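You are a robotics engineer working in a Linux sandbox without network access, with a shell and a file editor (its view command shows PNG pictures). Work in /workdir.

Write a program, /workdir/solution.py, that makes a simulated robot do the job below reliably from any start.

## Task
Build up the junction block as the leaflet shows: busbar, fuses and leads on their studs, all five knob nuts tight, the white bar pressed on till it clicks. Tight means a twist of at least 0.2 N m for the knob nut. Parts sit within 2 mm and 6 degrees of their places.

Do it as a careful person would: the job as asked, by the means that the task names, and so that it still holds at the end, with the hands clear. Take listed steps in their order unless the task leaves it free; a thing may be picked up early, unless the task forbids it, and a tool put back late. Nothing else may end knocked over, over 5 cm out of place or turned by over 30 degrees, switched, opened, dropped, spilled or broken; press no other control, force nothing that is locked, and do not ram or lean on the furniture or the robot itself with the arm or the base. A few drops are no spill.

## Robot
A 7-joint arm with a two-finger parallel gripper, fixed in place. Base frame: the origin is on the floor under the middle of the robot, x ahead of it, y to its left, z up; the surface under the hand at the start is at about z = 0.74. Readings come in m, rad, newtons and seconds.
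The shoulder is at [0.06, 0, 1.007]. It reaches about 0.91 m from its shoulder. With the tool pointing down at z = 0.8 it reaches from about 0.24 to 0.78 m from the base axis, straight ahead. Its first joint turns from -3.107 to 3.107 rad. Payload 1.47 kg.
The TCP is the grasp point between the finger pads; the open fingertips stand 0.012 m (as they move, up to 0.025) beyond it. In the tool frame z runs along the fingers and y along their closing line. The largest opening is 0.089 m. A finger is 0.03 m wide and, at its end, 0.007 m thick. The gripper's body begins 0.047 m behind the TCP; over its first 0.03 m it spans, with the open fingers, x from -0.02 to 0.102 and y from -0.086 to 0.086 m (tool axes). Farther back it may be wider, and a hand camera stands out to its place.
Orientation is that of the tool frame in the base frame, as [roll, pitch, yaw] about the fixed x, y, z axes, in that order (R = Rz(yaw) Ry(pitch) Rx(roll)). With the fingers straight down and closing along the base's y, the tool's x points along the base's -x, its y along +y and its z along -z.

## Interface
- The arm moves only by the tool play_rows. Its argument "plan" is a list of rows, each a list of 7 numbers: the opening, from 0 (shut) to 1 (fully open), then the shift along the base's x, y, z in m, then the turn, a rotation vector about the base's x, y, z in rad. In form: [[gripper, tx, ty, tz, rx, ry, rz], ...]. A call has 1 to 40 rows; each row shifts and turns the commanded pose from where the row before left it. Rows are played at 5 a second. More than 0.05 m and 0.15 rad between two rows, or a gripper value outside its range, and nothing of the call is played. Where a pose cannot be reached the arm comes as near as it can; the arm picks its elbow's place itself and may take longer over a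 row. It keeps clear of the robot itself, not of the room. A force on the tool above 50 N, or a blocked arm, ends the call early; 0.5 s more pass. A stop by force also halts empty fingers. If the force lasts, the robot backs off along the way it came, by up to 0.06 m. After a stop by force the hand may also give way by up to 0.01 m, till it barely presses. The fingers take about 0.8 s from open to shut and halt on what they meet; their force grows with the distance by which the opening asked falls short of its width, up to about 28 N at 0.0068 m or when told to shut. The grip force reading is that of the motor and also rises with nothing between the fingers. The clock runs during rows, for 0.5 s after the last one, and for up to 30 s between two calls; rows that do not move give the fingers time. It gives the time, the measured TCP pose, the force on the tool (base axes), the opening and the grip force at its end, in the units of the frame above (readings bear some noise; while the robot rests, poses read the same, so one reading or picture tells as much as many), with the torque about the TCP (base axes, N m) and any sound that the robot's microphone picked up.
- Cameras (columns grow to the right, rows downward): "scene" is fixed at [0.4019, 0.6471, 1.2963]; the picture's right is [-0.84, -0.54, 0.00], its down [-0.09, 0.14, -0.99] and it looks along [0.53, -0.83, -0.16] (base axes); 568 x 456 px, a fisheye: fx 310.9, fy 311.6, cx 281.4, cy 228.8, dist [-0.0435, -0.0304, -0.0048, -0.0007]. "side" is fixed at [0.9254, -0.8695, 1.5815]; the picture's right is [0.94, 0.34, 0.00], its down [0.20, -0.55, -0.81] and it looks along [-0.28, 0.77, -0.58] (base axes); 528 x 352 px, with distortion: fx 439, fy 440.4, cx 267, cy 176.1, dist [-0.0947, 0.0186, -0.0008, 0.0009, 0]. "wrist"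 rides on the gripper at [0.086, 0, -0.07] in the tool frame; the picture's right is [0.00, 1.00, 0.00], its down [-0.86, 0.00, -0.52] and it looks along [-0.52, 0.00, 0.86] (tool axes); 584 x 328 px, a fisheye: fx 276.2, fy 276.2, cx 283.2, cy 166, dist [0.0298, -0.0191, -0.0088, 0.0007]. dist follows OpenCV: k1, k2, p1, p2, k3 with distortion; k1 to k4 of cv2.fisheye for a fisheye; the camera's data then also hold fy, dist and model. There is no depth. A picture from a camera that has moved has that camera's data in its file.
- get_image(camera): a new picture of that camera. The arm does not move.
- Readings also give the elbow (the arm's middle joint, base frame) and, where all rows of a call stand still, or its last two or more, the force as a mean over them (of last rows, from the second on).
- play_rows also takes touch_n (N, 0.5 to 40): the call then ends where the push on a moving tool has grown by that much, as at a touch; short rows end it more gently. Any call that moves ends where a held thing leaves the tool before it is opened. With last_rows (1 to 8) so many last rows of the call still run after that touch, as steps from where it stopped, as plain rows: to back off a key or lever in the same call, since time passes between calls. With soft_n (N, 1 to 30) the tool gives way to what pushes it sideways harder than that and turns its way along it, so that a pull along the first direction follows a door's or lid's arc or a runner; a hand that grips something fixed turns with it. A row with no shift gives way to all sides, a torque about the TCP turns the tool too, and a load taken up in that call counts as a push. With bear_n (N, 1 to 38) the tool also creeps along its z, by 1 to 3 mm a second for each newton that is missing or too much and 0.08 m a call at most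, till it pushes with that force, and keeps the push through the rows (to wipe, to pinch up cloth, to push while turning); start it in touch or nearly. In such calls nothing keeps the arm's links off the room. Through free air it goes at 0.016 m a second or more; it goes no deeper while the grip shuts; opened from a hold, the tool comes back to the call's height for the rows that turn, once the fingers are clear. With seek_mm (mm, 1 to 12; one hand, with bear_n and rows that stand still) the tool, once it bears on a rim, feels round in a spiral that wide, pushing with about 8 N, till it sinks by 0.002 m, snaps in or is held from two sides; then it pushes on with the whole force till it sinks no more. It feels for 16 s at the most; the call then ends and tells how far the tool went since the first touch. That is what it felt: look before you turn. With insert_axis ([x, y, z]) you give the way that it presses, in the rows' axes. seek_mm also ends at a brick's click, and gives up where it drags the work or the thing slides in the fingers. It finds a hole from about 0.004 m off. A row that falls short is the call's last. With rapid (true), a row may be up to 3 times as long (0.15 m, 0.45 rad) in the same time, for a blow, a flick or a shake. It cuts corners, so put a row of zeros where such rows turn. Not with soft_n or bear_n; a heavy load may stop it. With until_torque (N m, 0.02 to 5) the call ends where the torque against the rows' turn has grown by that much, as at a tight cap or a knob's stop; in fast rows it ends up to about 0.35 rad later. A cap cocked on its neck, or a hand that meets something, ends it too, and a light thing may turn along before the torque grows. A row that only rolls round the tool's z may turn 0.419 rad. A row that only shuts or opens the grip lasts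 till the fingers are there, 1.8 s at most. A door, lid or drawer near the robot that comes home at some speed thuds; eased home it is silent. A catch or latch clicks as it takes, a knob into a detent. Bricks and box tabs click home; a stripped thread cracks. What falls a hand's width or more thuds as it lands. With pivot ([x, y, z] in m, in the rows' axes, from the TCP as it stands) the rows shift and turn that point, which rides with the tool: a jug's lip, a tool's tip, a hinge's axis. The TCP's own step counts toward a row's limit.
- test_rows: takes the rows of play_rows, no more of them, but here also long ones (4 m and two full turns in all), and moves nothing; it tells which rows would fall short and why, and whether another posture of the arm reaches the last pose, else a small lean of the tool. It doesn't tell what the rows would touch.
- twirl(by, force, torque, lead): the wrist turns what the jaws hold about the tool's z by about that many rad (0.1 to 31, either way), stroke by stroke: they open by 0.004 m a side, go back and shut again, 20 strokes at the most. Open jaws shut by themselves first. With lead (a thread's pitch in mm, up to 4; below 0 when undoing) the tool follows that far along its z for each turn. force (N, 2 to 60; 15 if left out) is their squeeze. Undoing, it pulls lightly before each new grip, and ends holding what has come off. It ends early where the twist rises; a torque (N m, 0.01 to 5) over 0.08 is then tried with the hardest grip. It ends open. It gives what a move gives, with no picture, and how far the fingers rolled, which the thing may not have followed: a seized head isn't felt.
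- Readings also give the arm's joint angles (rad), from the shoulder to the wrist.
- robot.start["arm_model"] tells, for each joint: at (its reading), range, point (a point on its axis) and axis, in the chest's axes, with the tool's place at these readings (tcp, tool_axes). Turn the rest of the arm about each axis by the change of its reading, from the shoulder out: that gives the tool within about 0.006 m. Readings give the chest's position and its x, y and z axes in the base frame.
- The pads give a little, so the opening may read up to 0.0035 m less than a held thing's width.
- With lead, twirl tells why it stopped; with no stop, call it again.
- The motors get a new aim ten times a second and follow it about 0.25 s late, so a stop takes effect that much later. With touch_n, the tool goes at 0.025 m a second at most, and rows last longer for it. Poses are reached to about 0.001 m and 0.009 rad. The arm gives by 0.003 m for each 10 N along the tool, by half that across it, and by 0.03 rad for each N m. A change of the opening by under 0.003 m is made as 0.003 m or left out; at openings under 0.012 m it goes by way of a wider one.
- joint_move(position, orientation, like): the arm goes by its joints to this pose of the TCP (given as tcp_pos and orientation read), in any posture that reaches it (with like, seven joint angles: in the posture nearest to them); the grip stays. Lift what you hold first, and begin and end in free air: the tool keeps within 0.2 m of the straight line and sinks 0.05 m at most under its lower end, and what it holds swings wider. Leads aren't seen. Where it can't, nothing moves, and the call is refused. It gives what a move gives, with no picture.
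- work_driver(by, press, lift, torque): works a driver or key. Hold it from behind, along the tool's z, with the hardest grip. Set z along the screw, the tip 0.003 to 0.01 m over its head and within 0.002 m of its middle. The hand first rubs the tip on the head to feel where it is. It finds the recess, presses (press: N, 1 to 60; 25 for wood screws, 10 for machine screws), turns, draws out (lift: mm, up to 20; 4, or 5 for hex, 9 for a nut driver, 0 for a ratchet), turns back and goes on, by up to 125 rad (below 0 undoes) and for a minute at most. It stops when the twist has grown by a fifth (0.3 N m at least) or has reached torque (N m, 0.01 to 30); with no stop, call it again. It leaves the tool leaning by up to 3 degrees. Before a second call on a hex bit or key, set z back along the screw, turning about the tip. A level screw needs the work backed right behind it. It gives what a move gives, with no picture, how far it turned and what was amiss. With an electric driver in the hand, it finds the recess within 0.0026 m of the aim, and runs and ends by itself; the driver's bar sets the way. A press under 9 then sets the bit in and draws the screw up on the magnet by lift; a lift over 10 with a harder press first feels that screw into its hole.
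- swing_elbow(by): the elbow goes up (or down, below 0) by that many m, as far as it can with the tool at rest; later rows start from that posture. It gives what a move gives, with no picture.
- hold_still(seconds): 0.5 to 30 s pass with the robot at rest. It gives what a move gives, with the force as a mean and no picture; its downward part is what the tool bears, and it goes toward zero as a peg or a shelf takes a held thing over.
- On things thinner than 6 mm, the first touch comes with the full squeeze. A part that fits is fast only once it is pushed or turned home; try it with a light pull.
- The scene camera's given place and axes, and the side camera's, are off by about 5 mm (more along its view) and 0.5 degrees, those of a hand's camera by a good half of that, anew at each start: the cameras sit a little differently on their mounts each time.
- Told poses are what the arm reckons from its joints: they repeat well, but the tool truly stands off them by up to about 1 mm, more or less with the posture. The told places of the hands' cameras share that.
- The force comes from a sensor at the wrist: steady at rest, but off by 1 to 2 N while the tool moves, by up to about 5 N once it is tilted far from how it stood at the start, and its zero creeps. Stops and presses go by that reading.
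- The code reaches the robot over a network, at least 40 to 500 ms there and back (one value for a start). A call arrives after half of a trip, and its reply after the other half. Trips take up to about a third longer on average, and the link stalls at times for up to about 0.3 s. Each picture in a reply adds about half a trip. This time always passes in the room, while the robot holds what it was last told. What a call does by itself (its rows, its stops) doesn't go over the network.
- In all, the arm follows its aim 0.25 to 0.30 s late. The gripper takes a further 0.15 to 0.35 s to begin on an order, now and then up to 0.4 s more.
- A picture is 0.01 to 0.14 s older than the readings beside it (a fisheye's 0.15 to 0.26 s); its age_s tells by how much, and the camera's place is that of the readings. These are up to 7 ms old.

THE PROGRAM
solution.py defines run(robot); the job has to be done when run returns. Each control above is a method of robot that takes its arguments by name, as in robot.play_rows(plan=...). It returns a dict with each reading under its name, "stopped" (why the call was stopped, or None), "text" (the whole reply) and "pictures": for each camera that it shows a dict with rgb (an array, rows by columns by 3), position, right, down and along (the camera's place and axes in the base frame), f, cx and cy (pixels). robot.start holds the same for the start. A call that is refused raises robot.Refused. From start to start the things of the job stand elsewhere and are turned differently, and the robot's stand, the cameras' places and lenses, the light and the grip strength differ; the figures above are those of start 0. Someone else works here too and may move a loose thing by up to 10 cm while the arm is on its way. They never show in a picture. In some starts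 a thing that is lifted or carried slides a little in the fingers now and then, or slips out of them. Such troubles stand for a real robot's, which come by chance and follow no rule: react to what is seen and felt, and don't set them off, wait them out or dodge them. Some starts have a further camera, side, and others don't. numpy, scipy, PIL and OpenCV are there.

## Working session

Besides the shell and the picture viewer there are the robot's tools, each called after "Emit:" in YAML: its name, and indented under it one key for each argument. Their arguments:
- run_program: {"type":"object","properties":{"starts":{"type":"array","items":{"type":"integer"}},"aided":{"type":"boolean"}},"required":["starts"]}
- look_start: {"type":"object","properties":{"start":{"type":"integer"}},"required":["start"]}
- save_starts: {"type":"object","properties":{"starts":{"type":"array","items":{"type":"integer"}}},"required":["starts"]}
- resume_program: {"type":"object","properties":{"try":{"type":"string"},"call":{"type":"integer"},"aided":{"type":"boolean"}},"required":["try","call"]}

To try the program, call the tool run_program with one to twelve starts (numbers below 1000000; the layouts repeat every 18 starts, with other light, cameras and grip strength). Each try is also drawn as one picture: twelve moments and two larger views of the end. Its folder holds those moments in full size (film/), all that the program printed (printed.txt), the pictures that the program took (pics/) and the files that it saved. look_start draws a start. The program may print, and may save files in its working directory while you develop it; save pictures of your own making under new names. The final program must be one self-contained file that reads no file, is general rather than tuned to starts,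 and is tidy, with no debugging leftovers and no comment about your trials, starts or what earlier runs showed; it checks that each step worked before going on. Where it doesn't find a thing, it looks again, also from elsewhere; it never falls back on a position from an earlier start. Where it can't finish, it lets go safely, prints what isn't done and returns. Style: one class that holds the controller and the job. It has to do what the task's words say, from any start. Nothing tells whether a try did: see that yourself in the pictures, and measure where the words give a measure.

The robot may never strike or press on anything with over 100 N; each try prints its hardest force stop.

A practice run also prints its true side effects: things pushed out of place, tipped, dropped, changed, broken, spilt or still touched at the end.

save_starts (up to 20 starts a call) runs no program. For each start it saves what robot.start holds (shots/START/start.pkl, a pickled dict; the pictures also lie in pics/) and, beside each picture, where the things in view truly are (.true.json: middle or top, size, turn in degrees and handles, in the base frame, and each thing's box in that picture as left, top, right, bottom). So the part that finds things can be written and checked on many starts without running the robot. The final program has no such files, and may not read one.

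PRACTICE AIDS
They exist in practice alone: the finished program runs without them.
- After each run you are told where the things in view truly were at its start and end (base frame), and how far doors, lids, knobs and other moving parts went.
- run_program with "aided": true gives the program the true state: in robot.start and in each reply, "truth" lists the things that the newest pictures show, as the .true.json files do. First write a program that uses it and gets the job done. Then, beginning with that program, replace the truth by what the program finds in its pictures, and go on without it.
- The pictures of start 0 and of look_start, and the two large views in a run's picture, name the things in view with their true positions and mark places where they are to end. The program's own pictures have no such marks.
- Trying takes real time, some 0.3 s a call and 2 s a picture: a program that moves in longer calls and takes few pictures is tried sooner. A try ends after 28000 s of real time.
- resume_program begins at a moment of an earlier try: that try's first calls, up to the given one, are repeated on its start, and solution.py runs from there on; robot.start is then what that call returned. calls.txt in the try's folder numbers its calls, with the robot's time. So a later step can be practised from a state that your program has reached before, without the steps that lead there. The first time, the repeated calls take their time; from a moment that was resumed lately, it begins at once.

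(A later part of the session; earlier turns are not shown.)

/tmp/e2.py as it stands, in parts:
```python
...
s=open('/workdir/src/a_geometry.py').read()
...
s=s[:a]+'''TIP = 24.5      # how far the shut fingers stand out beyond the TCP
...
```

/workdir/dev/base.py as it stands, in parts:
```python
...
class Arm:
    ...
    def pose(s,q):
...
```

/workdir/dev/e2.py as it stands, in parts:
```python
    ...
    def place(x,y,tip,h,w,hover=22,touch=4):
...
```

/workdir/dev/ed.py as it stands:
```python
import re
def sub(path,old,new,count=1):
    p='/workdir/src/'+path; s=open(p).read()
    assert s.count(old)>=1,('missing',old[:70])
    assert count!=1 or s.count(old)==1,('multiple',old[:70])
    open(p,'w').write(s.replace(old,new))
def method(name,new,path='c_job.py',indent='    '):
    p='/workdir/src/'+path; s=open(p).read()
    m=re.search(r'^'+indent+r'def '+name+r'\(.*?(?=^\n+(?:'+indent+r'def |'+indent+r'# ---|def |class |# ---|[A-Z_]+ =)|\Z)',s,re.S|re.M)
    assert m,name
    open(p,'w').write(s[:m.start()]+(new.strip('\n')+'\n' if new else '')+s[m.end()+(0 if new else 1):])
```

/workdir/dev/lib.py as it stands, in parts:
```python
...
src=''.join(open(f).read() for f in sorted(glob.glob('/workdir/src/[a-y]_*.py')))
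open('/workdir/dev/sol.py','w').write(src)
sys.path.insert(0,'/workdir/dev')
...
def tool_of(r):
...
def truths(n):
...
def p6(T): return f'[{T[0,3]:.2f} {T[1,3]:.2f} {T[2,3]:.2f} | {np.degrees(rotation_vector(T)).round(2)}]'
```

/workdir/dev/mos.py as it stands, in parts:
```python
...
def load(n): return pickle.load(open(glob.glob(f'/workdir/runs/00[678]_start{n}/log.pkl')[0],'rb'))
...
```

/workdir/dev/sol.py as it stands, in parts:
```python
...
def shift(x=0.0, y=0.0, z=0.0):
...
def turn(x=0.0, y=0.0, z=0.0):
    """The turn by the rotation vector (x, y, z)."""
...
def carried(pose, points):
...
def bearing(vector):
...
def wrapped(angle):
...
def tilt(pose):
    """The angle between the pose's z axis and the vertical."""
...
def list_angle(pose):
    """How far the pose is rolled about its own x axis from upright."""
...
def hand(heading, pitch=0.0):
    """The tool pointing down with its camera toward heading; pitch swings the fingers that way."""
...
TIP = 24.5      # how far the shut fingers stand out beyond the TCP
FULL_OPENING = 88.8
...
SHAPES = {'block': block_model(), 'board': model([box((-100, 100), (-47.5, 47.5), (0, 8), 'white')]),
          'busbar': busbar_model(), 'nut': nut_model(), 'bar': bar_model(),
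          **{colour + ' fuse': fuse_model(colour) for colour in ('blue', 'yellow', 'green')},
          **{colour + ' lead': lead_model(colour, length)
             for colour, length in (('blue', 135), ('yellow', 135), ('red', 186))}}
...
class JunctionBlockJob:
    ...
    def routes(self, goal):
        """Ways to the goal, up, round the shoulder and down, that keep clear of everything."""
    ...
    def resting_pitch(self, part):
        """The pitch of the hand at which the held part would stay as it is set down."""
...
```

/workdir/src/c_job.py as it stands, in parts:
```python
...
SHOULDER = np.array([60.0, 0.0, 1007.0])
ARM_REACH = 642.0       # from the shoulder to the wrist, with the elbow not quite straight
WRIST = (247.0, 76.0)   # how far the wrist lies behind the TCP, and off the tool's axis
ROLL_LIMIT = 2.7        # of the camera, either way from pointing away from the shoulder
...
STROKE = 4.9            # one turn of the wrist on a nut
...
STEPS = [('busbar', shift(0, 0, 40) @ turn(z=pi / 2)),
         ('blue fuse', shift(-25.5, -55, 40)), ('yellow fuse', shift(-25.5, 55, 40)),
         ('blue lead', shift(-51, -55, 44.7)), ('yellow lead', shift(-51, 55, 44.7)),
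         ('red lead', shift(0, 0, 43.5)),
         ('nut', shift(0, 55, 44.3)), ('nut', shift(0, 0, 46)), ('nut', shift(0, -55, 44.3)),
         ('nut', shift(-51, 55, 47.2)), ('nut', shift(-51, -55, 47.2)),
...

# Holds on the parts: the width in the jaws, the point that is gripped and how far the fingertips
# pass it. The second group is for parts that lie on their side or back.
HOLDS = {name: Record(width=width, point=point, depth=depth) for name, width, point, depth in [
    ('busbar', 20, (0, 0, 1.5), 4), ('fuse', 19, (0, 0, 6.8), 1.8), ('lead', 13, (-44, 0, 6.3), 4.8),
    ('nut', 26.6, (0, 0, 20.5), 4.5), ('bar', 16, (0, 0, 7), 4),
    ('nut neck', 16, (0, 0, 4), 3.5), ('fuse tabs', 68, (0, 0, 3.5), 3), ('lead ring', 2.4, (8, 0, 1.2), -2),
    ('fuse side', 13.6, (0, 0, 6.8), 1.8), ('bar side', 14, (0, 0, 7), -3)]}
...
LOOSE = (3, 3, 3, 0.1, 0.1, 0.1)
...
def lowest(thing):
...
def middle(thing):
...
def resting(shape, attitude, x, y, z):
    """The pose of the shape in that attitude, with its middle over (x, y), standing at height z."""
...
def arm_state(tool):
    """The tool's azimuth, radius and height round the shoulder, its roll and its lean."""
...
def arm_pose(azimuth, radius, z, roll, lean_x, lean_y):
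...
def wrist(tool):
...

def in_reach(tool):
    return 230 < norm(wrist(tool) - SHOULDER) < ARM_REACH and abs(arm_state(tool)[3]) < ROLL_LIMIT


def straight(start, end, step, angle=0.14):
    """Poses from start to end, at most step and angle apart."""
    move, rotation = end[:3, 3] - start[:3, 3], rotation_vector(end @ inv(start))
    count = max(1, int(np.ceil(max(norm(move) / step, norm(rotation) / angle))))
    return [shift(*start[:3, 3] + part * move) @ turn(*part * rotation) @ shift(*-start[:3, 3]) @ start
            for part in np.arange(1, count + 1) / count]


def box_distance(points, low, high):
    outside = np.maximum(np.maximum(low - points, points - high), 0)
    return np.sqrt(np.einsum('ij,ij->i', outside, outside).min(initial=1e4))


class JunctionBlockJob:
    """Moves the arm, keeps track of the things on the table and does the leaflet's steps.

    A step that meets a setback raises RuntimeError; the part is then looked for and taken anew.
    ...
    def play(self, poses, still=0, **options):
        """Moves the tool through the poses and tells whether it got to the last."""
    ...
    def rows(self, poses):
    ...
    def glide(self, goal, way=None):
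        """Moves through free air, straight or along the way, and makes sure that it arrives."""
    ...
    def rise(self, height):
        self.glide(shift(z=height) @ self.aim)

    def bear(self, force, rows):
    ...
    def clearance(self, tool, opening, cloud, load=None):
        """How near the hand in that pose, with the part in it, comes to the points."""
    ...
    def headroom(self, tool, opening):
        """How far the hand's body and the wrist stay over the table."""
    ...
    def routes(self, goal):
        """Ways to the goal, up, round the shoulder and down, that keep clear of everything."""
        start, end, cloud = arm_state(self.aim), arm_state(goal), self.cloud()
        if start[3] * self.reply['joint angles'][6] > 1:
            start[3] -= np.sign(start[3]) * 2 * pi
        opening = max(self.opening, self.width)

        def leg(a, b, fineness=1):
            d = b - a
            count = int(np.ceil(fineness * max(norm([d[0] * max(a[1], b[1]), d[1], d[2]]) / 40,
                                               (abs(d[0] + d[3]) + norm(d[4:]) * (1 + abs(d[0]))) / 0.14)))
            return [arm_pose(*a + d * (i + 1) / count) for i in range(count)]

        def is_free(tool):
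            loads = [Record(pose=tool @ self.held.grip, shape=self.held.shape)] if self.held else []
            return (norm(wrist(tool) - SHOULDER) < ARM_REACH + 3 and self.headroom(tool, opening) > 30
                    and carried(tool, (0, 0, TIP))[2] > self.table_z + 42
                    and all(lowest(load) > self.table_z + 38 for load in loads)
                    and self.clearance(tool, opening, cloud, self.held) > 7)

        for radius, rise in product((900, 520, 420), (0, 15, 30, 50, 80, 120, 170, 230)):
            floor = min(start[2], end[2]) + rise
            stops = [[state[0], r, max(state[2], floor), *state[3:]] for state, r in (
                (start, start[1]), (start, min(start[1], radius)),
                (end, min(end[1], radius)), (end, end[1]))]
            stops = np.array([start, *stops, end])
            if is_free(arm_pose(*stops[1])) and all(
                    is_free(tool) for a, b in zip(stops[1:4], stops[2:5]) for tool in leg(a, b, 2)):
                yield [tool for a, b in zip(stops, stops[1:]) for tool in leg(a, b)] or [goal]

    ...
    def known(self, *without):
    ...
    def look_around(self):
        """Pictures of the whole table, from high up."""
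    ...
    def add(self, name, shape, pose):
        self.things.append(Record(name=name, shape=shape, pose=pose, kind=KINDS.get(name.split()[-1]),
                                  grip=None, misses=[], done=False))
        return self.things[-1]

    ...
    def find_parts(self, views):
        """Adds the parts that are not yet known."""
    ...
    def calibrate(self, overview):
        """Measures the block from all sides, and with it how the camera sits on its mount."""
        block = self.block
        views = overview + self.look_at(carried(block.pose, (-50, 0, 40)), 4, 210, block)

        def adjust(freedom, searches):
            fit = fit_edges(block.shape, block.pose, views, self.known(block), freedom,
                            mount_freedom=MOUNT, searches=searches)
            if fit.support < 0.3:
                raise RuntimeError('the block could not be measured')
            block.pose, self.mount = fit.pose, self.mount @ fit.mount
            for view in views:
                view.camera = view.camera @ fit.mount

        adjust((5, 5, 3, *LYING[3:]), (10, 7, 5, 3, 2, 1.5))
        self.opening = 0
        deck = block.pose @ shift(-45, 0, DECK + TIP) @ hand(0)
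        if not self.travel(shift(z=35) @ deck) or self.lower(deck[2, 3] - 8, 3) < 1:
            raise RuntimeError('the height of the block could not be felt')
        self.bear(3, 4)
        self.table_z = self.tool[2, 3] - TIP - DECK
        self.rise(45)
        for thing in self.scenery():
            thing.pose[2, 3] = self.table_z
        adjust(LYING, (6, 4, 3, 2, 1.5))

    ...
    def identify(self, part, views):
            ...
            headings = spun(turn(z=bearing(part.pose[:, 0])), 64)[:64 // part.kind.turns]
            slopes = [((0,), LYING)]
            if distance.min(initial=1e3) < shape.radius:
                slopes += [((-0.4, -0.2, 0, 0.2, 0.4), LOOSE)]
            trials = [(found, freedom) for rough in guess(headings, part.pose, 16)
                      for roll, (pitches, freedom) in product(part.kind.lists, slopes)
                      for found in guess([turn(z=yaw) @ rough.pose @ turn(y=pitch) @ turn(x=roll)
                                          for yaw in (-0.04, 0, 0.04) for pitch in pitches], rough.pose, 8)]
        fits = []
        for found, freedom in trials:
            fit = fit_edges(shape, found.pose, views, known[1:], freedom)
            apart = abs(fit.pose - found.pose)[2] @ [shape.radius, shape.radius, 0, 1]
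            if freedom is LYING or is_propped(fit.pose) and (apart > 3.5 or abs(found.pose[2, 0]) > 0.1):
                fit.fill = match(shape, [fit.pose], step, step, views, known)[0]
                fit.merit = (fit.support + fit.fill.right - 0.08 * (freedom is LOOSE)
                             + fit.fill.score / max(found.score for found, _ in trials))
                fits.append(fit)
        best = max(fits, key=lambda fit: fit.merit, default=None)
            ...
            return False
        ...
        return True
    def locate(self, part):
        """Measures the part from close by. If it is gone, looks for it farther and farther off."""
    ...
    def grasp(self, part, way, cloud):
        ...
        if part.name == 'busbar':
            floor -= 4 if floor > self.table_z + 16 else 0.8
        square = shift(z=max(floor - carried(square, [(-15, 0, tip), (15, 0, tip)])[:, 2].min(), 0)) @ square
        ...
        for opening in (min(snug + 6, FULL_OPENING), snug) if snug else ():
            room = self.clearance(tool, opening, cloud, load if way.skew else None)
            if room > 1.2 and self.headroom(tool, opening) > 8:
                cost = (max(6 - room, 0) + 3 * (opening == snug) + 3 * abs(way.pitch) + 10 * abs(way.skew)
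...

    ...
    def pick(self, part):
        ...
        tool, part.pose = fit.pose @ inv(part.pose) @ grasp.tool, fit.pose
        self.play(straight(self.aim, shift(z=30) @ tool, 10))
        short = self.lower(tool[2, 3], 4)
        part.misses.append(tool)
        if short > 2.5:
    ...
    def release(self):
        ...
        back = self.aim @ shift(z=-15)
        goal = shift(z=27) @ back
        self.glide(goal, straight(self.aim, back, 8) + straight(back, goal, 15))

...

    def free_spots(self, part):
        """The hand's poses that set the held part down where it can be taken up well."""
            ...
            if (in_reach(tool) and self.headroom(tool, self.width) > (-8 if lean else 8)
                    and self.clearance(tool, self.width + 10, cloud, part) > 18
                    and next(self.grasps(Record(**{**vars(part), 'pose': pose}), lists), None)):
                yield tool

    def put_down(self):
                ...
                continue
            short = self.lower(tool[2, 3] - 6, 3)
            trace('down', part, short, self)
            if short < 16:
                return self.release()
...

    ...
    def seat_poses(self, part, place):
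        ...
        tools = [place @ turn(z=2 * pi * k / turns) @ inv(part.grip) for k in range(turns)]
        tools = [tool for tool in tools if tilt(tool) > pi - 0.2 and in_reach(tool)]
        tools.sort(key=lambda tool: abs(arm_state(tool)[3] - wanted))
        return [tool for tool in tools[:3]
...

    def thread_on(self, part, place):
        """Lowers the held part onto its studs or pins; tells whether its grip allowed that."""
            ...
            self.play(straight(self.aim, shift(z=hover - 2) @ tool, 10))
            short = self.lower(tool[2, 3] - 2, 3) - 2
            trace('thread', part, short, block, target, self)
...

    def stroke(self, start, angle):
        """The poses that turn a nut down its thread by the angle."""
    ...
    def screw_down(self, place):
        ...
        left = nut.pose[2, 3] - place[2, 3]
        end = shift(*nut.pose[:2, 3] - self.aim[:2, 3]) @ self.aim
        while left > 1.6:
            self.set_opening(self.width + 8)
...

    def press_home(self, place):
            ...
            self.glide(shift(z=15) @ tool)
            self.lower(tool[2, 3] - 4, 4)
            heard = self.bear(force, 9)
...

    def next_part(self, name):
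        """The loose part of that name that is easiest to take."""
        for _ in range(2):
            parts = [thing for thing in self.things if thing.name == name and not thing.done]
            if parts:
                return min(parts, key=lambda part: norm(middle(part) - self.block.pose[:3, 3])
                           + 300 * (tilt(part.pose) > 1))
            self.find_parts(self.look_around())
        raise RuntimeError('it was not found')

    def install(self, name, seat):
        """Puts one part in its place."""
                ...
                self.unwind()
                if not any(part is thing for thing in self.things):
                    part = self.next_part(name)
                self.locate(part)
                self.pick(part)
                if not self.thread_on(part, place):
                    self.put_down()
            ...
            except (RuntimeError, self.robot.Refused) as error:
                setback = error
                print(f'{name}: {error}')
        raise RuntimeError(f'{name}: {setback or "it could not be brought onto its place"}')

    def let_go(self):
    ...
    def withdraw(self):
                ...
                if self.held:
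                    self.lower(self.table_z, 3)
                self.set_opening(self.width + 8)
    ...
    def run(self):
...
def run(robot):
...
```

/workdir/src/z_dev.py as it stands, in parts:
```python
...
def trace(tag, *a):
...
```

```bash
cd /workdir && cat > /tmp/e.py <<'EOF'
import sys; sys.path.insert(0,'/workdir/dev')
from ed import *
f='c_job.py'
sub(f,'''ARM_REACH = 642.0       # from the shoulder to the wrist, with the elbow not quite straight
''','''ARM_REACH = 645.0       # from the shoulder to the wrist, with the elbow not quite straight
''')
method('in_reach','''
def in_reach(tool):
    return 230 < norm(wrist(tool) - SHOULDER) < ARM_REACH - 1 and abs(arm_state(tool)[3]) < ROLL_LIMIT


def overreach(tool):
    """The level shift by which the wrist lies beyond the arm's reach."""
    x, y, z = wrist(tool) - SHOULDER
    return max(1 - np.sqrt(max(ARM_REACH ** 2 - z ** 2, 0)) / np.hypot(x, y), 0) * np.array([x, y, 0])


def drawn_in(tool):
    return shift(*-overreach(tool)) @ tool


def leaned_in(tool, pivot, headway):
    """The pose, leaned about the pivot as far as it takes for it to be reached with room to rise."""
    lean = np.cross(overreach(shift(z=headway) @ tool), [0, 0, 1]) / (wrist(tool) - pivot)[2]
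    return shift(*pivot) @ turn(*lean) @ shift(*-pivot) @ tool
''',indent='')
sub(f,'''        self.glide(shift(z=height) @ self.aim)
''','''        self.glide(drawn_in(shift(z=height) @ self.aim))
''')
sub(f,'''            return [arm_pose(*a + d * (i + 1) / count) for i in range(count)]''',
'''            return [drawn_in(arm_pose(*a + d * (i + 1) / count)) for i in range(count)]''')
sub(f,'''            return (norm(wrist(tool) - SHOULDER) < ARM_REACH + 3 and self.headroom(tool, opening) > 30
''','''            return (self.headroom(tool, opening) > 30
''')
sub(f,'''if is_free(arm_pose(*stops[1])) and all(''','''if is_free(drawn_in(arm_pose(*stops[1]))) and all(''')
sub(f,'''        goal = shift(z=27) @ back
''','''        goal = drawn_in(shift(z=27) @ back)
''')
sub(f,'''            floor -= 4 if floor > self.table_z + 16 else 0.8''','''            floor -= 4 if floor > self.table_z + 16 and way.along == 0 else 0.8''')
sub(f,'''        tools = [tool for tool in tools if tilt(tool) > pi - 0.2 and in_reach(tool)]
''','''        tools = [leaned_in(tool, place[:3, 3], part.kind.hover + 12) for tool in tools
                 if tilt(tool) > pi - 0.2 and norm(overreach(tool)) < 8]
        tools = [tool for tool in tools if in_reach(tool)]
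''')
sub(f,'''        end = shift(*nut.pose[:2, 3] - self.aim[:2, 3]) @ self.aim
''','''        end = self.aim @ shift(*carried(nut.grip, HOLDS['nut'].point)[:2])
''')
sub(f,'''            room = self.clearance(tool, opening, cloud, load if way.skew else None)
''','''            room = min(self.clearance(shift(z=z) @ tool, opening, cloud, load if way.skew else None)
                       for z in ((0, 12, 30) if way.pitch else (0,)))
''')
EOF
python /tmp/e.py; python - <<'EOF'
import sys; sys.path.insert(0,'/workdir/dev')
from lib import *
W=pickle.load(open('/workdir/v/world18.pkl','rb')); print(type(W),[type(w) for w in W], [t.name for t in W[1]], vars(W[1][0]).keys())
for n in range(18,36):
    things=pickle.load(open(f'/workdir/v/world{n}.pkl','rb'))[1]
    b=[t for t in things if t.name=='block'][0]
    d=[norm(wrist(b.pose@s@shift(z=40.5+16+7)@hand(0))-SHOULDER) for nme,s in STEPS if nme=='nut']
    print(n-18,p6(b.pose),np.round(d,1))
print(truths(23)[:8])
EOF
```

```text
<class 'tuple'> [<class 'types.SimpleNamespace'>, <class 'list'>] ['block', 'leaflet', 'board', 'clutter', 'clutter', 'clutter', 'red lead', 'bar', 'blue lead', 'yellow lead', 'busbar', 'blue fuse', 'green fuse', 'yellow fuse', 'nut', 'nut', 'nut', 'nut', 'nut'] dict_keys(['name', 'shape', 'pose', 'kind', 'grip', 'done'])
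0 [634.13 280.51 740.00 | [-0.    0.   45.35]] [554.  570.1 589.8 505.9 544.5]
1 [561.65 -279.43 740.00 | [  0.    -0.   -45.08]] [523.1 506.2 493.5 477.1 444.9]
2 [565.75 -278.64 740.00 | [  0.   -0.  -44.9]] [526.4 509.3 496.5 480.4 447.9]
3 [601.87 -456.07 740.00 | [ -0.    -0.   -44.84]] [644.9 638.6 635.9 595.6 585.9]
4 [599.17 -384.10 740.00 | [ -0.    -0.   -45.05]] [603.8 592.8 585.7 555.5 536. ]
5 [740.82 152.49 740.00 | [-0.   -0.    0.27]] [641.5 628.1 618.3 593.8 568.8]
6 [595.63 -3.04 740.00 | [-0.    0.   -0.17]] [470.6 468.3 470.9 421.5 421.8]
7 [594.89 -314.26 740.00 | [  0.     0.   -45.16]] [567.4 551.7 539.9 520.7 491. ]
8 [631.23 -276.99 740.00 | [  0.    -0.   -44.77]] [585.3 566.  550.3 540.  502.1]
9 [599.16 -314.89 740.00 | [  0.    -0.   -45.07]] [571.4 555.6 543.8 524.7 494.9]
10 [599.05 -316.38 740.00 | [ -0.    -0.   -44.93]] [571.8 556.3 544.7 525.  495.7]
11 [635.67 -277.40 740.00 | [ -0.    -0.   -45.11]] [589.9 570.1 553.9 544.6 505.9]
12 [523.65 -386.31 740.00 | [ -0.     0.   -44.91]] [542.  535.  532.4 493.2 482.7]
13 [664.93 -243.03 740.00 | [ -0.     0.   -44.96]] [605.8 582.8 563.3 561.9 516.3]
14 [544.71 247.52 740.00 | [-0.    0.   -0.31]] [503.3 476.7 453.8 462.2 408.6]
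15 [599.62 -388.71 740.00 | [ -0.    -0.   -45.03]] [606.5 595.8 589.  558.1 539.3]
16 [492.17 423.03 740.00 | [-0.   -0.   45.03]] [537.8 536.3 539.1 488.3 489.6]
17 [604.36 -242.66 740.00 | [ -0.     0.   -44.87]] [548.8 527.6 510.3 504.4 462.8]
[{'name': 'copper busbar', 'centre': [0.723, -0.162, 0.759], 'size': [0.134, 0.02, 0.003], 'yaw': -71.0, 'tilt': 0, 'foot_top_z': [0.758, 0.761]}, {'name': 'yellow strip fuse', 'centre': [0.591, -0.25, 0.747], 'size': [0.019, 0.068, 0.014], 'yaw': 176.0, 'tilt': 0, 'foot_top_z': [0.74, 0.754]}, {'name': 'blue strip fuse', 'centre': [0.487, -0.041, 0.747], 'size': [0.019, 0.068, 0.014], 'yaw': -145.0, 'tilt': 0, 'foot_top_z': [0.74, 0.754]}, {'name': 'red battery lead', 'centre': [0.664, 0.405, 0.746], 'size': [0.018, 0.195, 0.013], 'yaw': -97.0, 'tilt': 0, 'foot_top_z': [0.74, 0.753]}, {'name': 'yellow battery lead', 'centre': [0.525, 0.272, 0.746], 'size': [0.018, 0.144, 0.013], 'yaw': 127.0, 'tilt': 0, 'foot_top_z': [0.74, 0.753]}, {'name': 'blue battery lead', 'centre': [0.559, 0.594, 0.746], 'size': [0.018, 0.144, 0.013], 'yaw': 71.0, 'tilt': 0, 'foot_top_z': [0.74, 0.753]}, {'name': 'knob nut', 'centre': [0.712, 0.002, 0.754], 'size': [0.027, 0.027, 0.028], 'yaw': 75.0, 'tilt': 180, 'foot_top_z': [0.74, 0.767]}, {'name': 'knob nut', 'centre': [0.587, -0.182, 0.753], 'size': [0.027, 0.027, 0.028], 'yaw': 110.0, 'tilt': 90, 'foot_top_z': [0.736, 0.77]}]
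```

```bash
cd /workdir && python - <<'EOF'
import pickle,glob,numpy as np
for p in sorted(glob.glob('/workdir/shots/*/start.pkl'))[:8]:
    s=pickle.load(open(p,'rb')); print(p[-14:],s['chest position'],s['chest axes'][0],s['tcp_pos'],s['arm_model']['point'][0],s['arm_model']['tcp'])
for p in sorted(glob.glob('/workdir/runs/019*/log.pkl')):
    pass
EOF
cat > dev/reach.py <<'EOF'
import sys; sys.path.insert(0,'/workdir/dev')
from lib import *
for p in sorted(glob.glob('/workdir/runs/'+sys.argv[1])):
    R=pickle.load(open(p+'/log.pkl','rb'))
    d=np.array([[norm(wrist(tool_of(e[2]))-SHOULDER),e[2]['joint angles'][3]] for e in R['log'] if isinstance(e[2],dict) and 'joint angles' in e[2]])
    d=d[np.argsort(-d[:,0])[:4]]
    print(p[-8:],R['start']['chest position'],R['start']['chest axes'][0],d.ravel())
EOF
python dev/reach.py '019*'
```

```text
ts/0/start.pkl [0.0, -0.0, 1.0068] [1.0, 0.0004, 0.0] [0.3617, 0.2894, 1.0913] [0.06, 0.0, 0.0] [0.3616, 0.2891, 0.0846]
ts/1/start.pkl [0.0002, 0.0001, 1.0069] [1.0, 0.0002, 0.0] [0.1636, -0.4661, 1.0898] [0.06, 0.0, 0.0] [0.1635, -0.4663, 0.0828]
s/10/start.pkl [0.0002, 0.0, 1.0069] [1.0, 0.0002, 0.0] [0.1215, -0.3933, 1.0759] [0.06, 0.0, 0.0] [0.1215, -0.3933, 0.0689]
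s/11/start.pkl [-0.0001, 0.0, 1.007] [1.0, 0.0002, 0.0] [0.0834, -0.3635, 1.0894] [0.06, 0.0, 0.0] [0.083, -0.3635, 0.0824]
s/12/start.pkl [-0.0, -0.0001, 1.0068] [1.0, 0.0002, 0.0] [0.4551, -0.0759, 1.0205] [0.06, 0.0, 0.0] [0.455, -0.076, 0.0134]
s/13/start.pkl [0.0, -0.0001, 1.0069] [1.0, 0.0002, 0.0] [0.4496, -0.1076, 1.0694] [0.06, 0.0, 0.0] [0.4498, -0.1076, 0.0624]
s/14/start.pkl [0.0001, -0.0, 1.007] [1.0, -0.0002, 0.0] [0.3964, 0.3483, 1.028] [0.06, 0.0, 0.0] [0.3963, 0.3484, 0.0211]
s/15/start.pkl [0.0001, -0.0, 1.007] [1.0, 0.0002, 0.0] [0.4031, -0.2285, 1.0848] [0.06, 0.0, 0.0] [0.403, -0.2283, 0.0777]
_start36 [0.0002, 0.0001, 1.007] [1.0, 0.0004, 0.0] [642.21   0.69 641.5    0.69 641.22   0.71 640.92   0.7 ]
_start37 [-0.0001, 0.0001, 1.0069] [1.0, 0.0, 0.0] [630.53   0.82 630.45   0.84 630.23   0.82 628.03   0.85]
_start38 [0.0, -0.0, 1.0071] [1.0, 0.0, 0.0] [641.3    0.69 641.29   0.69 640.35   0.72 640.26   0.72]
_start39 [-0.0002, 0.0, 1.0068] [1.0, 0.0002, 0.0] [647.71   0.35 647.5    0.35 647.34   0.39 647.33   0.38]
_start41 [0.0, 0.0001, 1.0072] [1.0, -0.0002, 0.0] [637.65   0.77 630.54   0.87 630.35   0.88 629.98   0.88]
_start43 [-0.0, 0.0001, 1.007] [1.0, 0.0002, 0.0] [639.26   0.74 638.96   0.75 638.77   0.76 637.92   0.77]
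_start46 [0.0, -0.0001, 1.0071] [1.0, 0.0, 0.0] [636.43   0.79 635.64   0.8  633.83   0.83 632.73   0.84]
_start47 [0.0002, 0.0, 1.0069] [1.0, 0.0002, 0.0] [634.07   0.83 633.98   0.83 633.67   0.83 632.37   0.85]
```

```bash
cd /workdir && cat > /tmp/e.py <<'EOF'
import sys; sys.path.insert(0,'/workdir/dev')
from ed import *
f='c_job.py'
sub(f,"< ARM_REACH - 1 and","< ARM_REACH - 2 and")
sub(f,"self.play(straight(self.aim, shift(z=30) @ tool, 10))","self.play(straight(self.aim, drawn_in(shift(z=30) @ tool), 10))")
sub(f,"""        short = self.lower(tool[2, 3], 4)
        part.misses""","""        short = self.lower(tool, 0, 4)
        part.misses""")
method('lower','''
    def lower(self, goal, beyond, touch):
        """Goes down to the goal and so far beyond, or till it touches; tells how far over the goal
        it stopped."""
        near, end = (shift(z=min(z, self.aim[2, 3] - goal[2, 3])) @ goal for z in (10 - beyond, -beyond))
        if not self.play(straight(self.aim, near, 5) + straight(near, end, 2), touch_n=touch):
            self.aim = shift(z=self.tool[2, 3] - goal[2, 3]) @ goal
        return self.aim[2, 3] - goal[2, 3]
''')
sub(f,"self.lower(deck[2, 3] - 8, 3) < 1:","self.lower(deck, 8, 3) < -7:")
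sub(f,"""            short = self.lower(tool[2, 3] - 6, 3)
            trace('down', part, short, self)
            if short < 16:""","""            short = self.lower(tool, 6, 3)
            trace('down', part, short, self)
            if short < 10:""")
sub(f,"short = self.lower(tool[2, 3] - 2, 3) - 2","short = self.lower(tool, 2, 3)")
sub(f,"self.lower(tool[2, 3] - 4, 4)","self.lower(tool, 4, 4)")
sub(f,"self.lower(self.table_z, 3)","self.lower(self.aim, self.aim[2, 3] - self.table_z, 3)")
sub(f,"grip=None, misses=[], done=False))","grip=None, misses=[], setbacks=0, done=False))")
sub(f,"""fit.merit = (fit.support + fit.fill.right - 0.08 * (freedom is LOOSE)""",
"""fit.merit = (fit.support + fit.fill.right - doubt * (freedom is LOOSE)""")
sub(f,"""        fits = []
        for found, freedom in trials:""","""        fits, doubt = [], 0.08 if part.name == 'nut' or part.setbacks else 0.25
        for found, freedom in trials:""")
sub(f,"""                setback = error
""","""                setback = error
                if part:
                    part.setbacks += 1
""")
method('next_part','''
    def next_part(self, name):
        """The loose part of that name that is easiest to take."""
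        for _ in range(2):
            parts = [thing for thing in self.things if thing.name == name and not thing.done]
            if parts:
                return min(parts, key=lambda part: norm(middle(part) - self.block.pose[:3, 3])
                           + 300 * (tilt(part.pose) > 1) + 1000 * (part.setbacks // 3))
            self.find_parts(self.look_around())
        raise RuntimeError('it was not found')
''')
EOF
python /tmp/e.py; grep -n "def install" -A36 src/c_job.py | head -5
```

```text
813:    def install(self, name, seat):
814-        """Puts one part in its place."""
815-        place, part, setback = self.block.pose @ seat, None, None
816-        for _ in range(14):
817-            try:
```

```bash
cd /workdir && cat > /tmp/e.py <<'EOF'
import sys; sys.path.insert(0,'/workdir/dev')
from ed import *
f='c_job.py'
sub(f,'''    def free_spots(self, part):''','''    def is_under_leads(self, shape, pose):
        """Whether the leads' ends, which will stand out over the table, would shut the shape in."""
        return box_distance(carried(inv(self.block.pose) @ pose, shape.skin), *OVERHANG) < 25

    def free_spots(self, part):''')
sub(f,'''                    and self.clearance(tool, self.width + 10, cloud, part) > 18
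''','''                    and self.clearance(tool, self.width + 10, cloud, part) > 18
                    and not self.is_under_leads(part.shape, pose)
''')
sub(f,'''
# Holds on the parts''','''OVERHANG = np.array([(-186, -61, 0), (-154, 61, 60)])     # the room under the leads' ends

# Holds on the parts''')
method('next_part','''
    def next_part(self, name):
        """The loose part to take next for the step of that name: one that is in its way, or else
        the handiest of that name."""
        for _ in range(2):
            loose = [thing for thing in self.things
                     if not thing.done and thing.name in (later for later, _ in self.to_do)]
            parts = [part for part in loose if name.endswith('lead') and part.setbacks < 3
                     and self.is_under_leads(part.shape, part.pose) and part.name != name]
            parts = parts or [part for part in loose if part.name == name]
            if parts:
                return min(parts, key=lambda part: norm(middle(part) - self.block.pose[:3, 3])
                           + 300 * (tilt(part.pose) > 2) + 1000 * (part.setbacks // 3))
            self.find_parts(self.look_around())
        raise RuntimeError('it was not found')
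''')
sub(f,'''                if not any(part is thing for thing in self.things):
                    part = self.next_part(name)
                self.locate(part)
                self.pick(part)
                if not self.thread_on(part, place):''','''                part = self.next_part(name)
                self.locate(part)
                self.pick(part)
                if part.name != name or not self.thread_on(part, place):''')
sub(f,"for _ in range(14):","for _ in range(16):")
EOF
python /tmp/e.py
cat > dev/mock.py <<'EOF'
"""Kinematic stand-in: perfect sight, no physics. Finds planning dead ends."""
import sys; sys.path.insert(0,'/workdir/dev')
from lib import *
import copy
sol.trace=lambda *a:None
sol.fit_edges=lambda shape,pose,*a,**k: Record(pose=pose,mount=np.eye(4),support=1.)
sol.match=lambda shape,poses,*a,**k:[Record(pose=poses[0],right=1,news=1,score=1)]
class Rob:
    Refused=type('Refused',(Exception,),{})
    def test_rows(s,plan): 
        assert len(plan)<=40,len(plan)
        return {}
class Mock(JunctionBlockJob):
    def __init__(s,table,things,rng,drop=0.):
        s.robot=Rob(); s.tool=s.aim=arm_pose(0,440,1070,0,0,0); s.width=s.opening=FULL_OPENING
        s.reply={'joint angles':[0]*7,'stopped':None,'text':''}; s.mount=np.eye(4)
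        st=pickle.load(open('/workdir/shots/0/start.pkl','rb')); s.camera_on_tool=JunctionBlockJob(Record(start=st)).camera_on_tool
        s.table_z=740.; s.table=table; s.things=[]; s.held=None; s.to_do=list(STEPS); s.rng=rng; s.events=[]; s.drop=drop; s.target=None; s.near={}; s.rows_n=0; s.picks=0
        for t in things:
            a=s.add(t.name,SHAPES.get(t.name,t.shape),t.pose.copy())
            if t.name=='block': s.block=a
    def look(s): return None
    def check_grip(s,v): pass
    def fit_grip(s,view,fr,move=None): return Record(pose=s.tool@s.held.grip,support=1)
    def identify(s,part,views):
        s.target=part
        if len(views)<2: s.events.append(f'{part.name}: {len(views)} views')
        return True
    def play(s,poses,still=0,**o):
        cloud={n:np.vstack([carried(t.pose,t.shape.skin) for t in s.known(s.held,s.target) if (t.name=='leaflet')==(n=='leaflet')]) for n in ('leaflet','rest')}
        for p in poses:
            s.rows_n+=1
            r=s.rows([s.aim,p])[0]; assert norm(r[1:4])<=0.05 and (norm(r[4:])<=0.15 or (norm(r[4:])<=0.419 and abs(np.dot(r[4:],p[:3,2]))/norm(r[4:])>.999)),r
            if norm(wrist(p)-SHOULDER)>647.3: s.reply['text']='out of reach'; s.tool=s.aim; s.events.append('out of reach'); return False
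            s.aim=s.tool=p
            for n,c in cloud.items():
                if n=='leaflet' or s.rows_n%3==0:
                    g=s.clearance(p,max(s.opening,s.width),c)
                    if g<s.near.get(n,(99,))[0]: s.near[n]=(round(g,1),s.to_do[0][0] if s.to_do else '',sys._getframe(1).f_code.co_name,sys._getframe(2).f_code.co_name)
        s.reply['text']=''
        if s.opening>0: s.width=s.opening
        return True
    def lower(s,goal,beyond,touch): return JunctionBlockJob.lower(s,goal,0,touch)
    def grasps(s,part,lists=None):
        for g in JunctionBlockJob.grasps(s,part,lists):
            if lists is None: s.last=g
            yield g
    def set_opening(s,o):
        s.opening=min(o,FULL_OPENING); s.width=s.opening or s.last.width
    def bear(s,f,r): return 'snap'
    def start_thread(s):
        a=s.aim; assert s.play(s.stroke(a,STROKE)); return True
    def screw_down(s,place):
        nut=s.held; s.held=None; s.set_opening(40); a=shift(z=place[2,3]-(s.aim@nut.grip)[2,3])@s.aim
        s.play([a]+[a@turn(z=-k*STROKE/12) for k in range(1,13)]); nut.pose=place; s.rise(40)
    def press_home(s,place):
        JunctionBlockJob.press_home(s,place)
    def is_seated(s,part,place): return True
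    def pick(s,part):
        s.picks+=1; JunctionBlockJob.pick(s,part)
        if s.rng.random()<s.drop:
            s.held=None; s.width=0; s.scatter(part,True); raise RuntimeError('dropped')
    def scatter(s,part,tumble):
        cloud=s.cloud(part)
        for k in range(200):
            c=middle(part)[:2]+s.rng.uniform(-70,70,2)
            if part.name=='nut': att=turn(y=s.rng.choice([0,pi,1.23]))
            else: att=turn(x=s.rng.choice(part.kind.lists) if tumble else 0)
            pose=resting(part.shape,turn(z=s.rng.uniform(0,2*pi))@att,*c,740)
            sk=carried(pose,part.shape.skin)[::5]
            from scipy.spatial import cKDTree
            if cKDTree(cloud[:,:2]).query(sk[:,:2])[0].min()>2 and norm(c-SHOULDER[:2])<840 and (abs(carried(inv(s.table.pose),sk))[:,:2]<s.table.shape.high[:2]).all(): part.pose=pose; return
    def release(s):
        part=s.held; JunctionBlockJob.release(s)
        if part and lowest(part)<745:
            p=part.pose; c=middle(part)
            if part.name=='nut':
                t=tilt(p); t=0 if t<.55 else pi if t>2.4 else 1.23; att=turn(z=bearing(p[:,2]))@turn(y=t)
            else:
                l=list_angle(p); L=np.array(part.kind.lists+((-pi/2,pi) if part.name=='bar' else ())); l=L[abs(wrapped(L-l)).argmin()]
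                att=turn(z=bearing(p[:,0]))@turn(x=l if part.name!='bar' else l%pi)
            part.pose=resting(part.shape,att,*c[:2],740)
def world(n):
    table,things=pickle.load(open(f'/workdir/v/world{n+18}.pkl','rb'))
    for t in truths(n+18):
        if t['name']=='knob nut':
            c=np.array(t['centre'])*1e3; th=min((x for x in things if x.name=='nut'),key=lambda x:norm(middle(x)-c))
            th.pose=resting(SHAPES['nut'],turn(z=1.+n)@turn(y=np.radians(t['tilt'])),*c[:2],740+(8 if c[2]>759 else 0))
    b=[t for t in things if t.name=='block'][0]
    if n==5: b.pose=shift(745.3,149.7,740)
    if n==3: b.pose=shift(598,-456,740)@turn(z=-pi/4)
    return table,things
if __name__=='__main__':
    drop=float(sys.argv[1])
    for n in map(int,sys.argv[2:]):
        J=Mock(*world(n%18),np.random.default_rng(n),drop); out=[]; sol.print=lambda *a:out.append(' '.join(a)); t=time.time()
        J.take_stock=lambda:None
        J.run()
        import collections
        print(n,'OK' if not J.to_do else 'FAIL','picks',J.picks,J.near,dict(collections.Counter([o for o in out if 'built' not in o and 'dropped' not in o]+J.events)),'%.0fs'%(time.time()-t),flush=True)
        if J.to_do: pickle.dump((J.table,J.things),open(f'/workdir/v/fail{n}.pkl','wb'))
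EOF
(timeout 560 python dev/mock.py 0 0 1 2 3 4 5 6 7 8 > /tmp/m1.txt 2>&1 &) ; sleep 2; OMP_NUM_THREADS=1 timeout 560 python dev/mock.py 0 9 10 11 12 13 14 15 16 17; sleep 20; cat /tmp/m1.txt
```

```text
9 OK picks 13 {'rest': (np.float64(1.5), 'busbar', 'lower', 'lower'), 'leaflet': (np.float64(26.1), 'blue fuse', 'lower', 'lower')} {} 16s
10 OK picks 15 {'rest': (np.float64(1.5), 'busbar', 'lower', 'lower'), 'leaflet': (np.float64(34.3), 'bar', 'lower', 'lower')} {} 15s
11 OK picks 14 {'rest': (np.float64(0.0), 'busbar', 'lower', 'lower'), 'leaflet': (np.float64(28.7), 'nut', 'lower', 'lower')} {} 19s
12 OK picks 13 {'rest': (np.float64(0.0), 'busbar', 'lower', 'lower'), 'leaflet': (np.float64(10.5), 'nut', 'glide', 'travel')} {} 15s
13 OK picks 16 {'rest': (np.float64(0.0), 'busbar', 'lower', 'lower'), 'leaflet': (np.float64(10.6), 'nut', 'glide', 'travel')} {} 21s
14 OK picks 15 {'rest': (np.float64(1.5), 'busbar', 'lower', 'lower'), 'leaflet': (np.float64(3.6), 'nut', 'glide', 'travel')} {} 20s
15 OK picks 15 {'rest': (np.float64(1.5), 'busbar', 'lower', 'lower'), 'leaflet': (np.float64(29.2), 'nut', 'lower', 'lower')} {} 23s
0 OK picks 17 {'rest': (np.float64(2.1), 'yellow fuse', 'lower', 'lower'), 'leaflet': (np.float64(47.8), 'nut', 'lower', 'lower')} {} 23s
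1 OK picks 14 {'rest': (np.float64(0.0), 'busbar', 'lower', 'lower'), 'leaflet': (np.float64(13.1), 'nut', 'glide', 'travel')} {} 14s
2 OK picks 15 {'rest': (np.float64(1.5), 'busbar', 'lower', 'lower'), 'leaflet': (np.float64(24.3), 'bar', 'glide', 'travel')} {} 26s
3 FAIL picks 1 {'rest': (np.float64(8.2), 'busbar', 'lower', 'lower')} {'busbar: there is no room to set it down': 16, 'Stopped: busbar: there is no room to set it down. Not done: busbar, blue fuse, yellow fuse, blue lead, yellow lead, red lead, nut, nut, nut, nut, nut, bar': 1, 'out of reach': 1} 27s
4 OK picks 17 {'rest': (np.float64(0.0), 'busbar', 'lower', 'lower'), 'leaflet': (np.float64(7.1), 'nut', 'glide', 'travel')} {} 24s
5 OK picks 19 {'leaflet': (np.float64(5.8), 'nut', 'glide', 'travel'), 'rest': (np.float64(0.0), 'busbar', 'lower', 'lower')} {} 30s
6 OK picks 12 {'rest': (np.float64(0.0), 'busbar', 'lower', 'lower'), 'leaflet': (np.float64(7.4), 'bar', 'glide', 'travel')} {} 17sTraceback (most recent call last):
  File "/workdir/dev/mock.py", line 98, in <module>
    J.run()
    ~~~~~^^
  File "/workdir/dev/sol.py", line 1379, in run
    self.install(*self.to_do[0])
    ~~~~~~~~~~~~^^^^^^^^^^^^^^^^
  File "/workdir/dev/sol.py", line 1329, in install
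    part = self.next_part(name)
  File "/workdir/dev/sol.py", line 1317, in next_part
    self.find_parts(self.look_around())
    ~~~~~~~~~~~~~~~^^^^^^^^^^^^^^^^^^^^
  File "/workdir/dev/sol.py", line 921, in find_parts
    gain = mosaic(views, area, self.scenery())[0]
           ~~~~~~^^^^^^^^^^^^^^^^^^^^^^^^^^^^^
  File "/workdir/dev/sol.py", line 331, in mosaic
    gain, odds, sharpness = evidence(view, area, known)
                            ~~~~~~~~^^^^^^^^^^^^^^^^^^^
  File "/workdir/dev/sol.py", line 317, in evidence
    points, eye = np.dstack([x, y, np.full_like(x, area.z)]), view.camera[:3, 3]
                                                              ^^^^^^^^^^^
AttributeError: 'NoneType' object has no attribute 'camera'
```

```bash
cd /workdir && cat /tmp/m1.txt | tail -22 | cut -c1-220; pgrep -fa mock.py; python - <<'EOF'
import sys; sys.path.insert(0,'/workdir/dev')
from mock import *
for n in range(18):
    table,things=pickle.load(open(f'/workdir/v/world{n+18}.pkl','rb'))
    print(n,sum(t.name=='nut' for t in things),len([t for t in things if t.name!='clutter']),end=' | ')
print()
table,things=world(3)
print(p6(table.pose),table.shape.high)
for t in things: print(t.name,middle(t).round(0),t.shape.high-t.shape.low if t.name=='clutter' else '')
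EOF
```

```text
0 OK picks 17 {'rest': (np.float64(2.1), 'yellow fuse', 'lower', 'lower'), 'leaflet': (np.float64(47.8), 'nut', 'lower', 'lower')} {} 23s
1 OK picks 14 {'rest': (np.float64(0.0), 'busbar', 'lower', 'lower'), 'leaflet': (np.float64(13.1), 'nut', 'glide', 'travel')} {} 14s
2 OK picks 15 {'rest': (np.float64(1.5), 'busbar', 'lower', 'lower'), 'leaflet': (np.float64(24.3), 'bar', 'glide', 'travel')} {} 26s
3 FAIL picks 1 {'rest': (np.float64(8.2), 'busbar', 'lower', 'lower')} {'busbar: there is no room to set it down': 16, 'Stopped: busbar: there is no room to set it down. Not done: busbar, blue fuse, yellow fuse, blue lea
4 OK picks 17 {'rest': (np.float64(0.0), 'busbar', 'lower', 'lower'), 'leaflet': (np.float64(7.1), 'nut', 'glide', 'travel')} {} 24s
5 OK picks 19 {'leaflet': (np.float64(5.8), 'nut', 'glide', 'travel'), 'rest': (np.float64(0.0), 'busbar', 'lower', 'lower')} {} 30s
6 OK picks 12 {'rest': (np.float64(0.0), 'busbar', 'lower', 'lower'), 'leaflet': (np.float64(7.4), 'bar', 'glide', 'travel')} {} 17s
7 OK picks 16 {'rest': (np.float64(0.0), 'busbar', 'lower', 'lower'), 'leaflet': (np.float64(30.4), 'blue fuse', 'glide', 'travel')} {} 21s
8 OK picks 20 {'rest': (np.float64(1.5), 'busbar', 'lower', 'lower'), 'leaflet': (np.float64(15.5), 'blue fuse', 'glide', 'travel')} {} 30s
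0 5 16 | 1 5 16 | 2 5 16 | 3 5 16 | 4 5 16 | 5 5 16 | 6 5 16 | 7 5 16 | 8 5 16 | 9 5 16 | 10 5 16 | 11 5 16 | 12 5 16 | 13 5 16 | 14 5 16 | 15 5 16 | 16 4 15 | 17 5 16 | 
[614.27 -468.55 740.00 | [ 0.    0.   45.41]] [692.86 336.69   0.  ]
block [ 555. -413.  775.] 
leaflet [ 824. -565.  873.] 
board [ 339. -641.  744.] 
clutter [1192. -217.  795.] [318.31 319.53 110.  ]
red lead [ 568. -171.  747.] 
bar [ 784. -350.  747.] 
blue lead [720. -73. 747.] 
yellow lead [ 709. -249.  747.] 
busbar [ 349. -666.  759.] 
blue fuse [ 380. -401.  747.] 
green fuse [ 263. -518.  747.] 
yellow fuse [ 324. -463.  747.] 
nut [ 428. -261.  754.] 
nut [ 400. -343.  754.] 
nut [ 658. -500.  754.] 
nut [ 130. -577.  754.] 
nut [ 408. -482.  754.] 
```

```bash
cd /workdir && cat > /tmp/d.py <<'EOF'
import sys; sys.path.insert(0,'/workdir/dev')
from mock import *
J=Mock(*world(3),np.random.default_rng(0))
part=J.next_part('busbar'); J.locate(part); J.pick(part)
print(arm_state(J.aim),J.resting_pitch(part),p6(part.grip))
spots=list(islice(J.free_spots(part),3)); print(len(spots))
cloud=J.cloud()
for dz in (0,15,30,80,170):
    t=drawn_in(shift(z=dz)@J.aim); print(dz,J.headroom(t,20),carried(t,(0,0,TIP))[2],lowest(Record(pose=t@part.grip,shape=part.shape)),J.clearance(t,20,cloud,part))
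for s in spots: print(arm_state(s),len(list(islice(J.routes(shift(z=40)@s),1))))
print([ (t['name'],t['centre']) for t in truths(34) if 'nut' in t['name']], [middle(t).round() for t in pickle.load(open('/workdir/v/world34.pkl','rb'))[1] if t.name=='nut'])
EOF
python /tmp/d.py
```

```text
[ -1.15 724.83 818.14   1.77  -0.29  -0.06] -0.30000020556467266 [1.64 0.00 25.81 | [177.98   0.   -26.9 ]]
0
0 92.89628635445445 794.7327884614302 792.9999853615103 42.30014154423479
15 107.89628635445445 809.7327884614302 807.9999853615103 57.30010689216488
30 122.89628635445445 824.7327884614302 822.9999853615103 72.30008661851488
80 172.89628635445445 874.7327884614302 872.9999853615103 100.0
170 262.89628635445445 964.7327884614302 962.9999853615103 100.0
[('knob nut', [0.685, 0.261, 0.754]), ('knob nut', [0.574, 0.027, 0.754]), ('knob nut', [0.578, 0.361, 0.762]), ('knob nut', [0.554, 0.475, 0.754]), ('knob nut', [0.633, 0.404, 0.754]), ('nut board', [0.634, 0.159, 0.749])] [array([635., 407., 754.]), array([555., 480., 754.]), array([575.,  28., 754.]), array([687., 263., 754.])]
```

```bash
cd /workdir && cat >> /tmp/d.py <<'EOF'
pitch=J.resting_pitch(part); rows=[]
for azimuth, radius in product(np.arange(-1.5, 1.51, 0.07), np.arange(380, 650, 35)):
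    spot = arm_pose(azimuth, radius, J.table_z, 0, 0, 0)[:3, 3]
    inside = (J.table.shape.high - abs(carried(inv(J.table.pose), spot)))[:2].min()
    d=norm(cloud[:, :2] - spot[:2], axis=1).min()
    if min(d,inside-.7*part.shape.radius)>25: rows.append((*spot[:2],d,inside))
print(np.array(rows).round())
EOF
python /tmp/d.py | tail -32
```

```text
80 172.89628635445445 874.7327884614302 872.9999853615103 100.0
170 262.89628635445445 964.7327884614302 962.9999853615103 100.0
[('knob nut', [0.685, 0.261, 0.754]), ('knob nut', [0.574, 0.027, 0.754]), ('knob nut', [0.578, 0.361, 0.762]), ('knob nut', [0.554, 0.475, 0.754]), ('knob nut', [0.633, 0.404, 0.754]), ('nut board', [0.634, 0.159, 0.749])] [array([635., 407., 754.]), array([555., 480., 754.]), array([575.,  28., 754.]), array([687., 263., 754.])]
[[ 104. -623.   40.   82.]
 [ 148. -619.   32.  110.]
 [ 176. -543.   44.   77.]
 [ 183. -577.   40.  106.]
 [ 191. -611.   42.  135.]
 [ 214. -533.   37.   97.]
 [ 224. -567.   53.  127.]
 [ 272. -475.   29.   98.]
 [ 315. -570.   27.  195.]
 [ 289. -428.   40.   76.]
 [ 338. -520.   38.  176.]
 [ 355. -551.   33.  210.]
 [ 318. -411.   29.   85.]
 [ 374. -500.   25.  187.]
 [ 392. -529.   36.  221.]
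 [ 447. -347.   30.  132.]
 [ 443. -297.   26.   95.]
 [ 471. -319.   33.  129.]
 [ 492. -289.   39.  124.]
 [ 481. -241.   43.   82.]
 [ 511. -258.   47.  116.]
 [ 528. -226.   48.  105.]
 [ 560. -241.   30.  138.]
 [ 591. -257.   29.  172.]
 [ 623. -272.   37.  205.]
 [ 575. -206.   28.  125.]
 [ 608. -219.   41.  157.]
 [ 640. -232.   54.  189.]
 [ 599. -132.   33.   90.]]
```

Emit:
look_start:
  start: 3

```text
t: 0.0
tcp_pos: [0.1377, -0.3896, 1.0941]
orientation: [-3.14, 0.0, -3.141]
ft_force: [0.0, 0.0, 0.0]
ft_torque: [0.0, 0.0, 0.0]
grip_width: 0.0888
grasp_force: 0.1
joint angles: [-1.374, -0.272, 0.0, 1.958, 0.0, 1.454, 1.766]
elbow: [0.0542, 0.028, 1.3029]
chest position: [-0.0002, 0.0, 1.0069]
chest axes: [[1.0, 0.0002, 0.0], [-0.0002, 1.0, 0.0], [0.0, 0.0, 1.0]]
pictures: runs/020_start3/pics/000_scene.png, runs/020_start3/pics/000_wrist.png, runs/020_start3/pics/000_side.png
```

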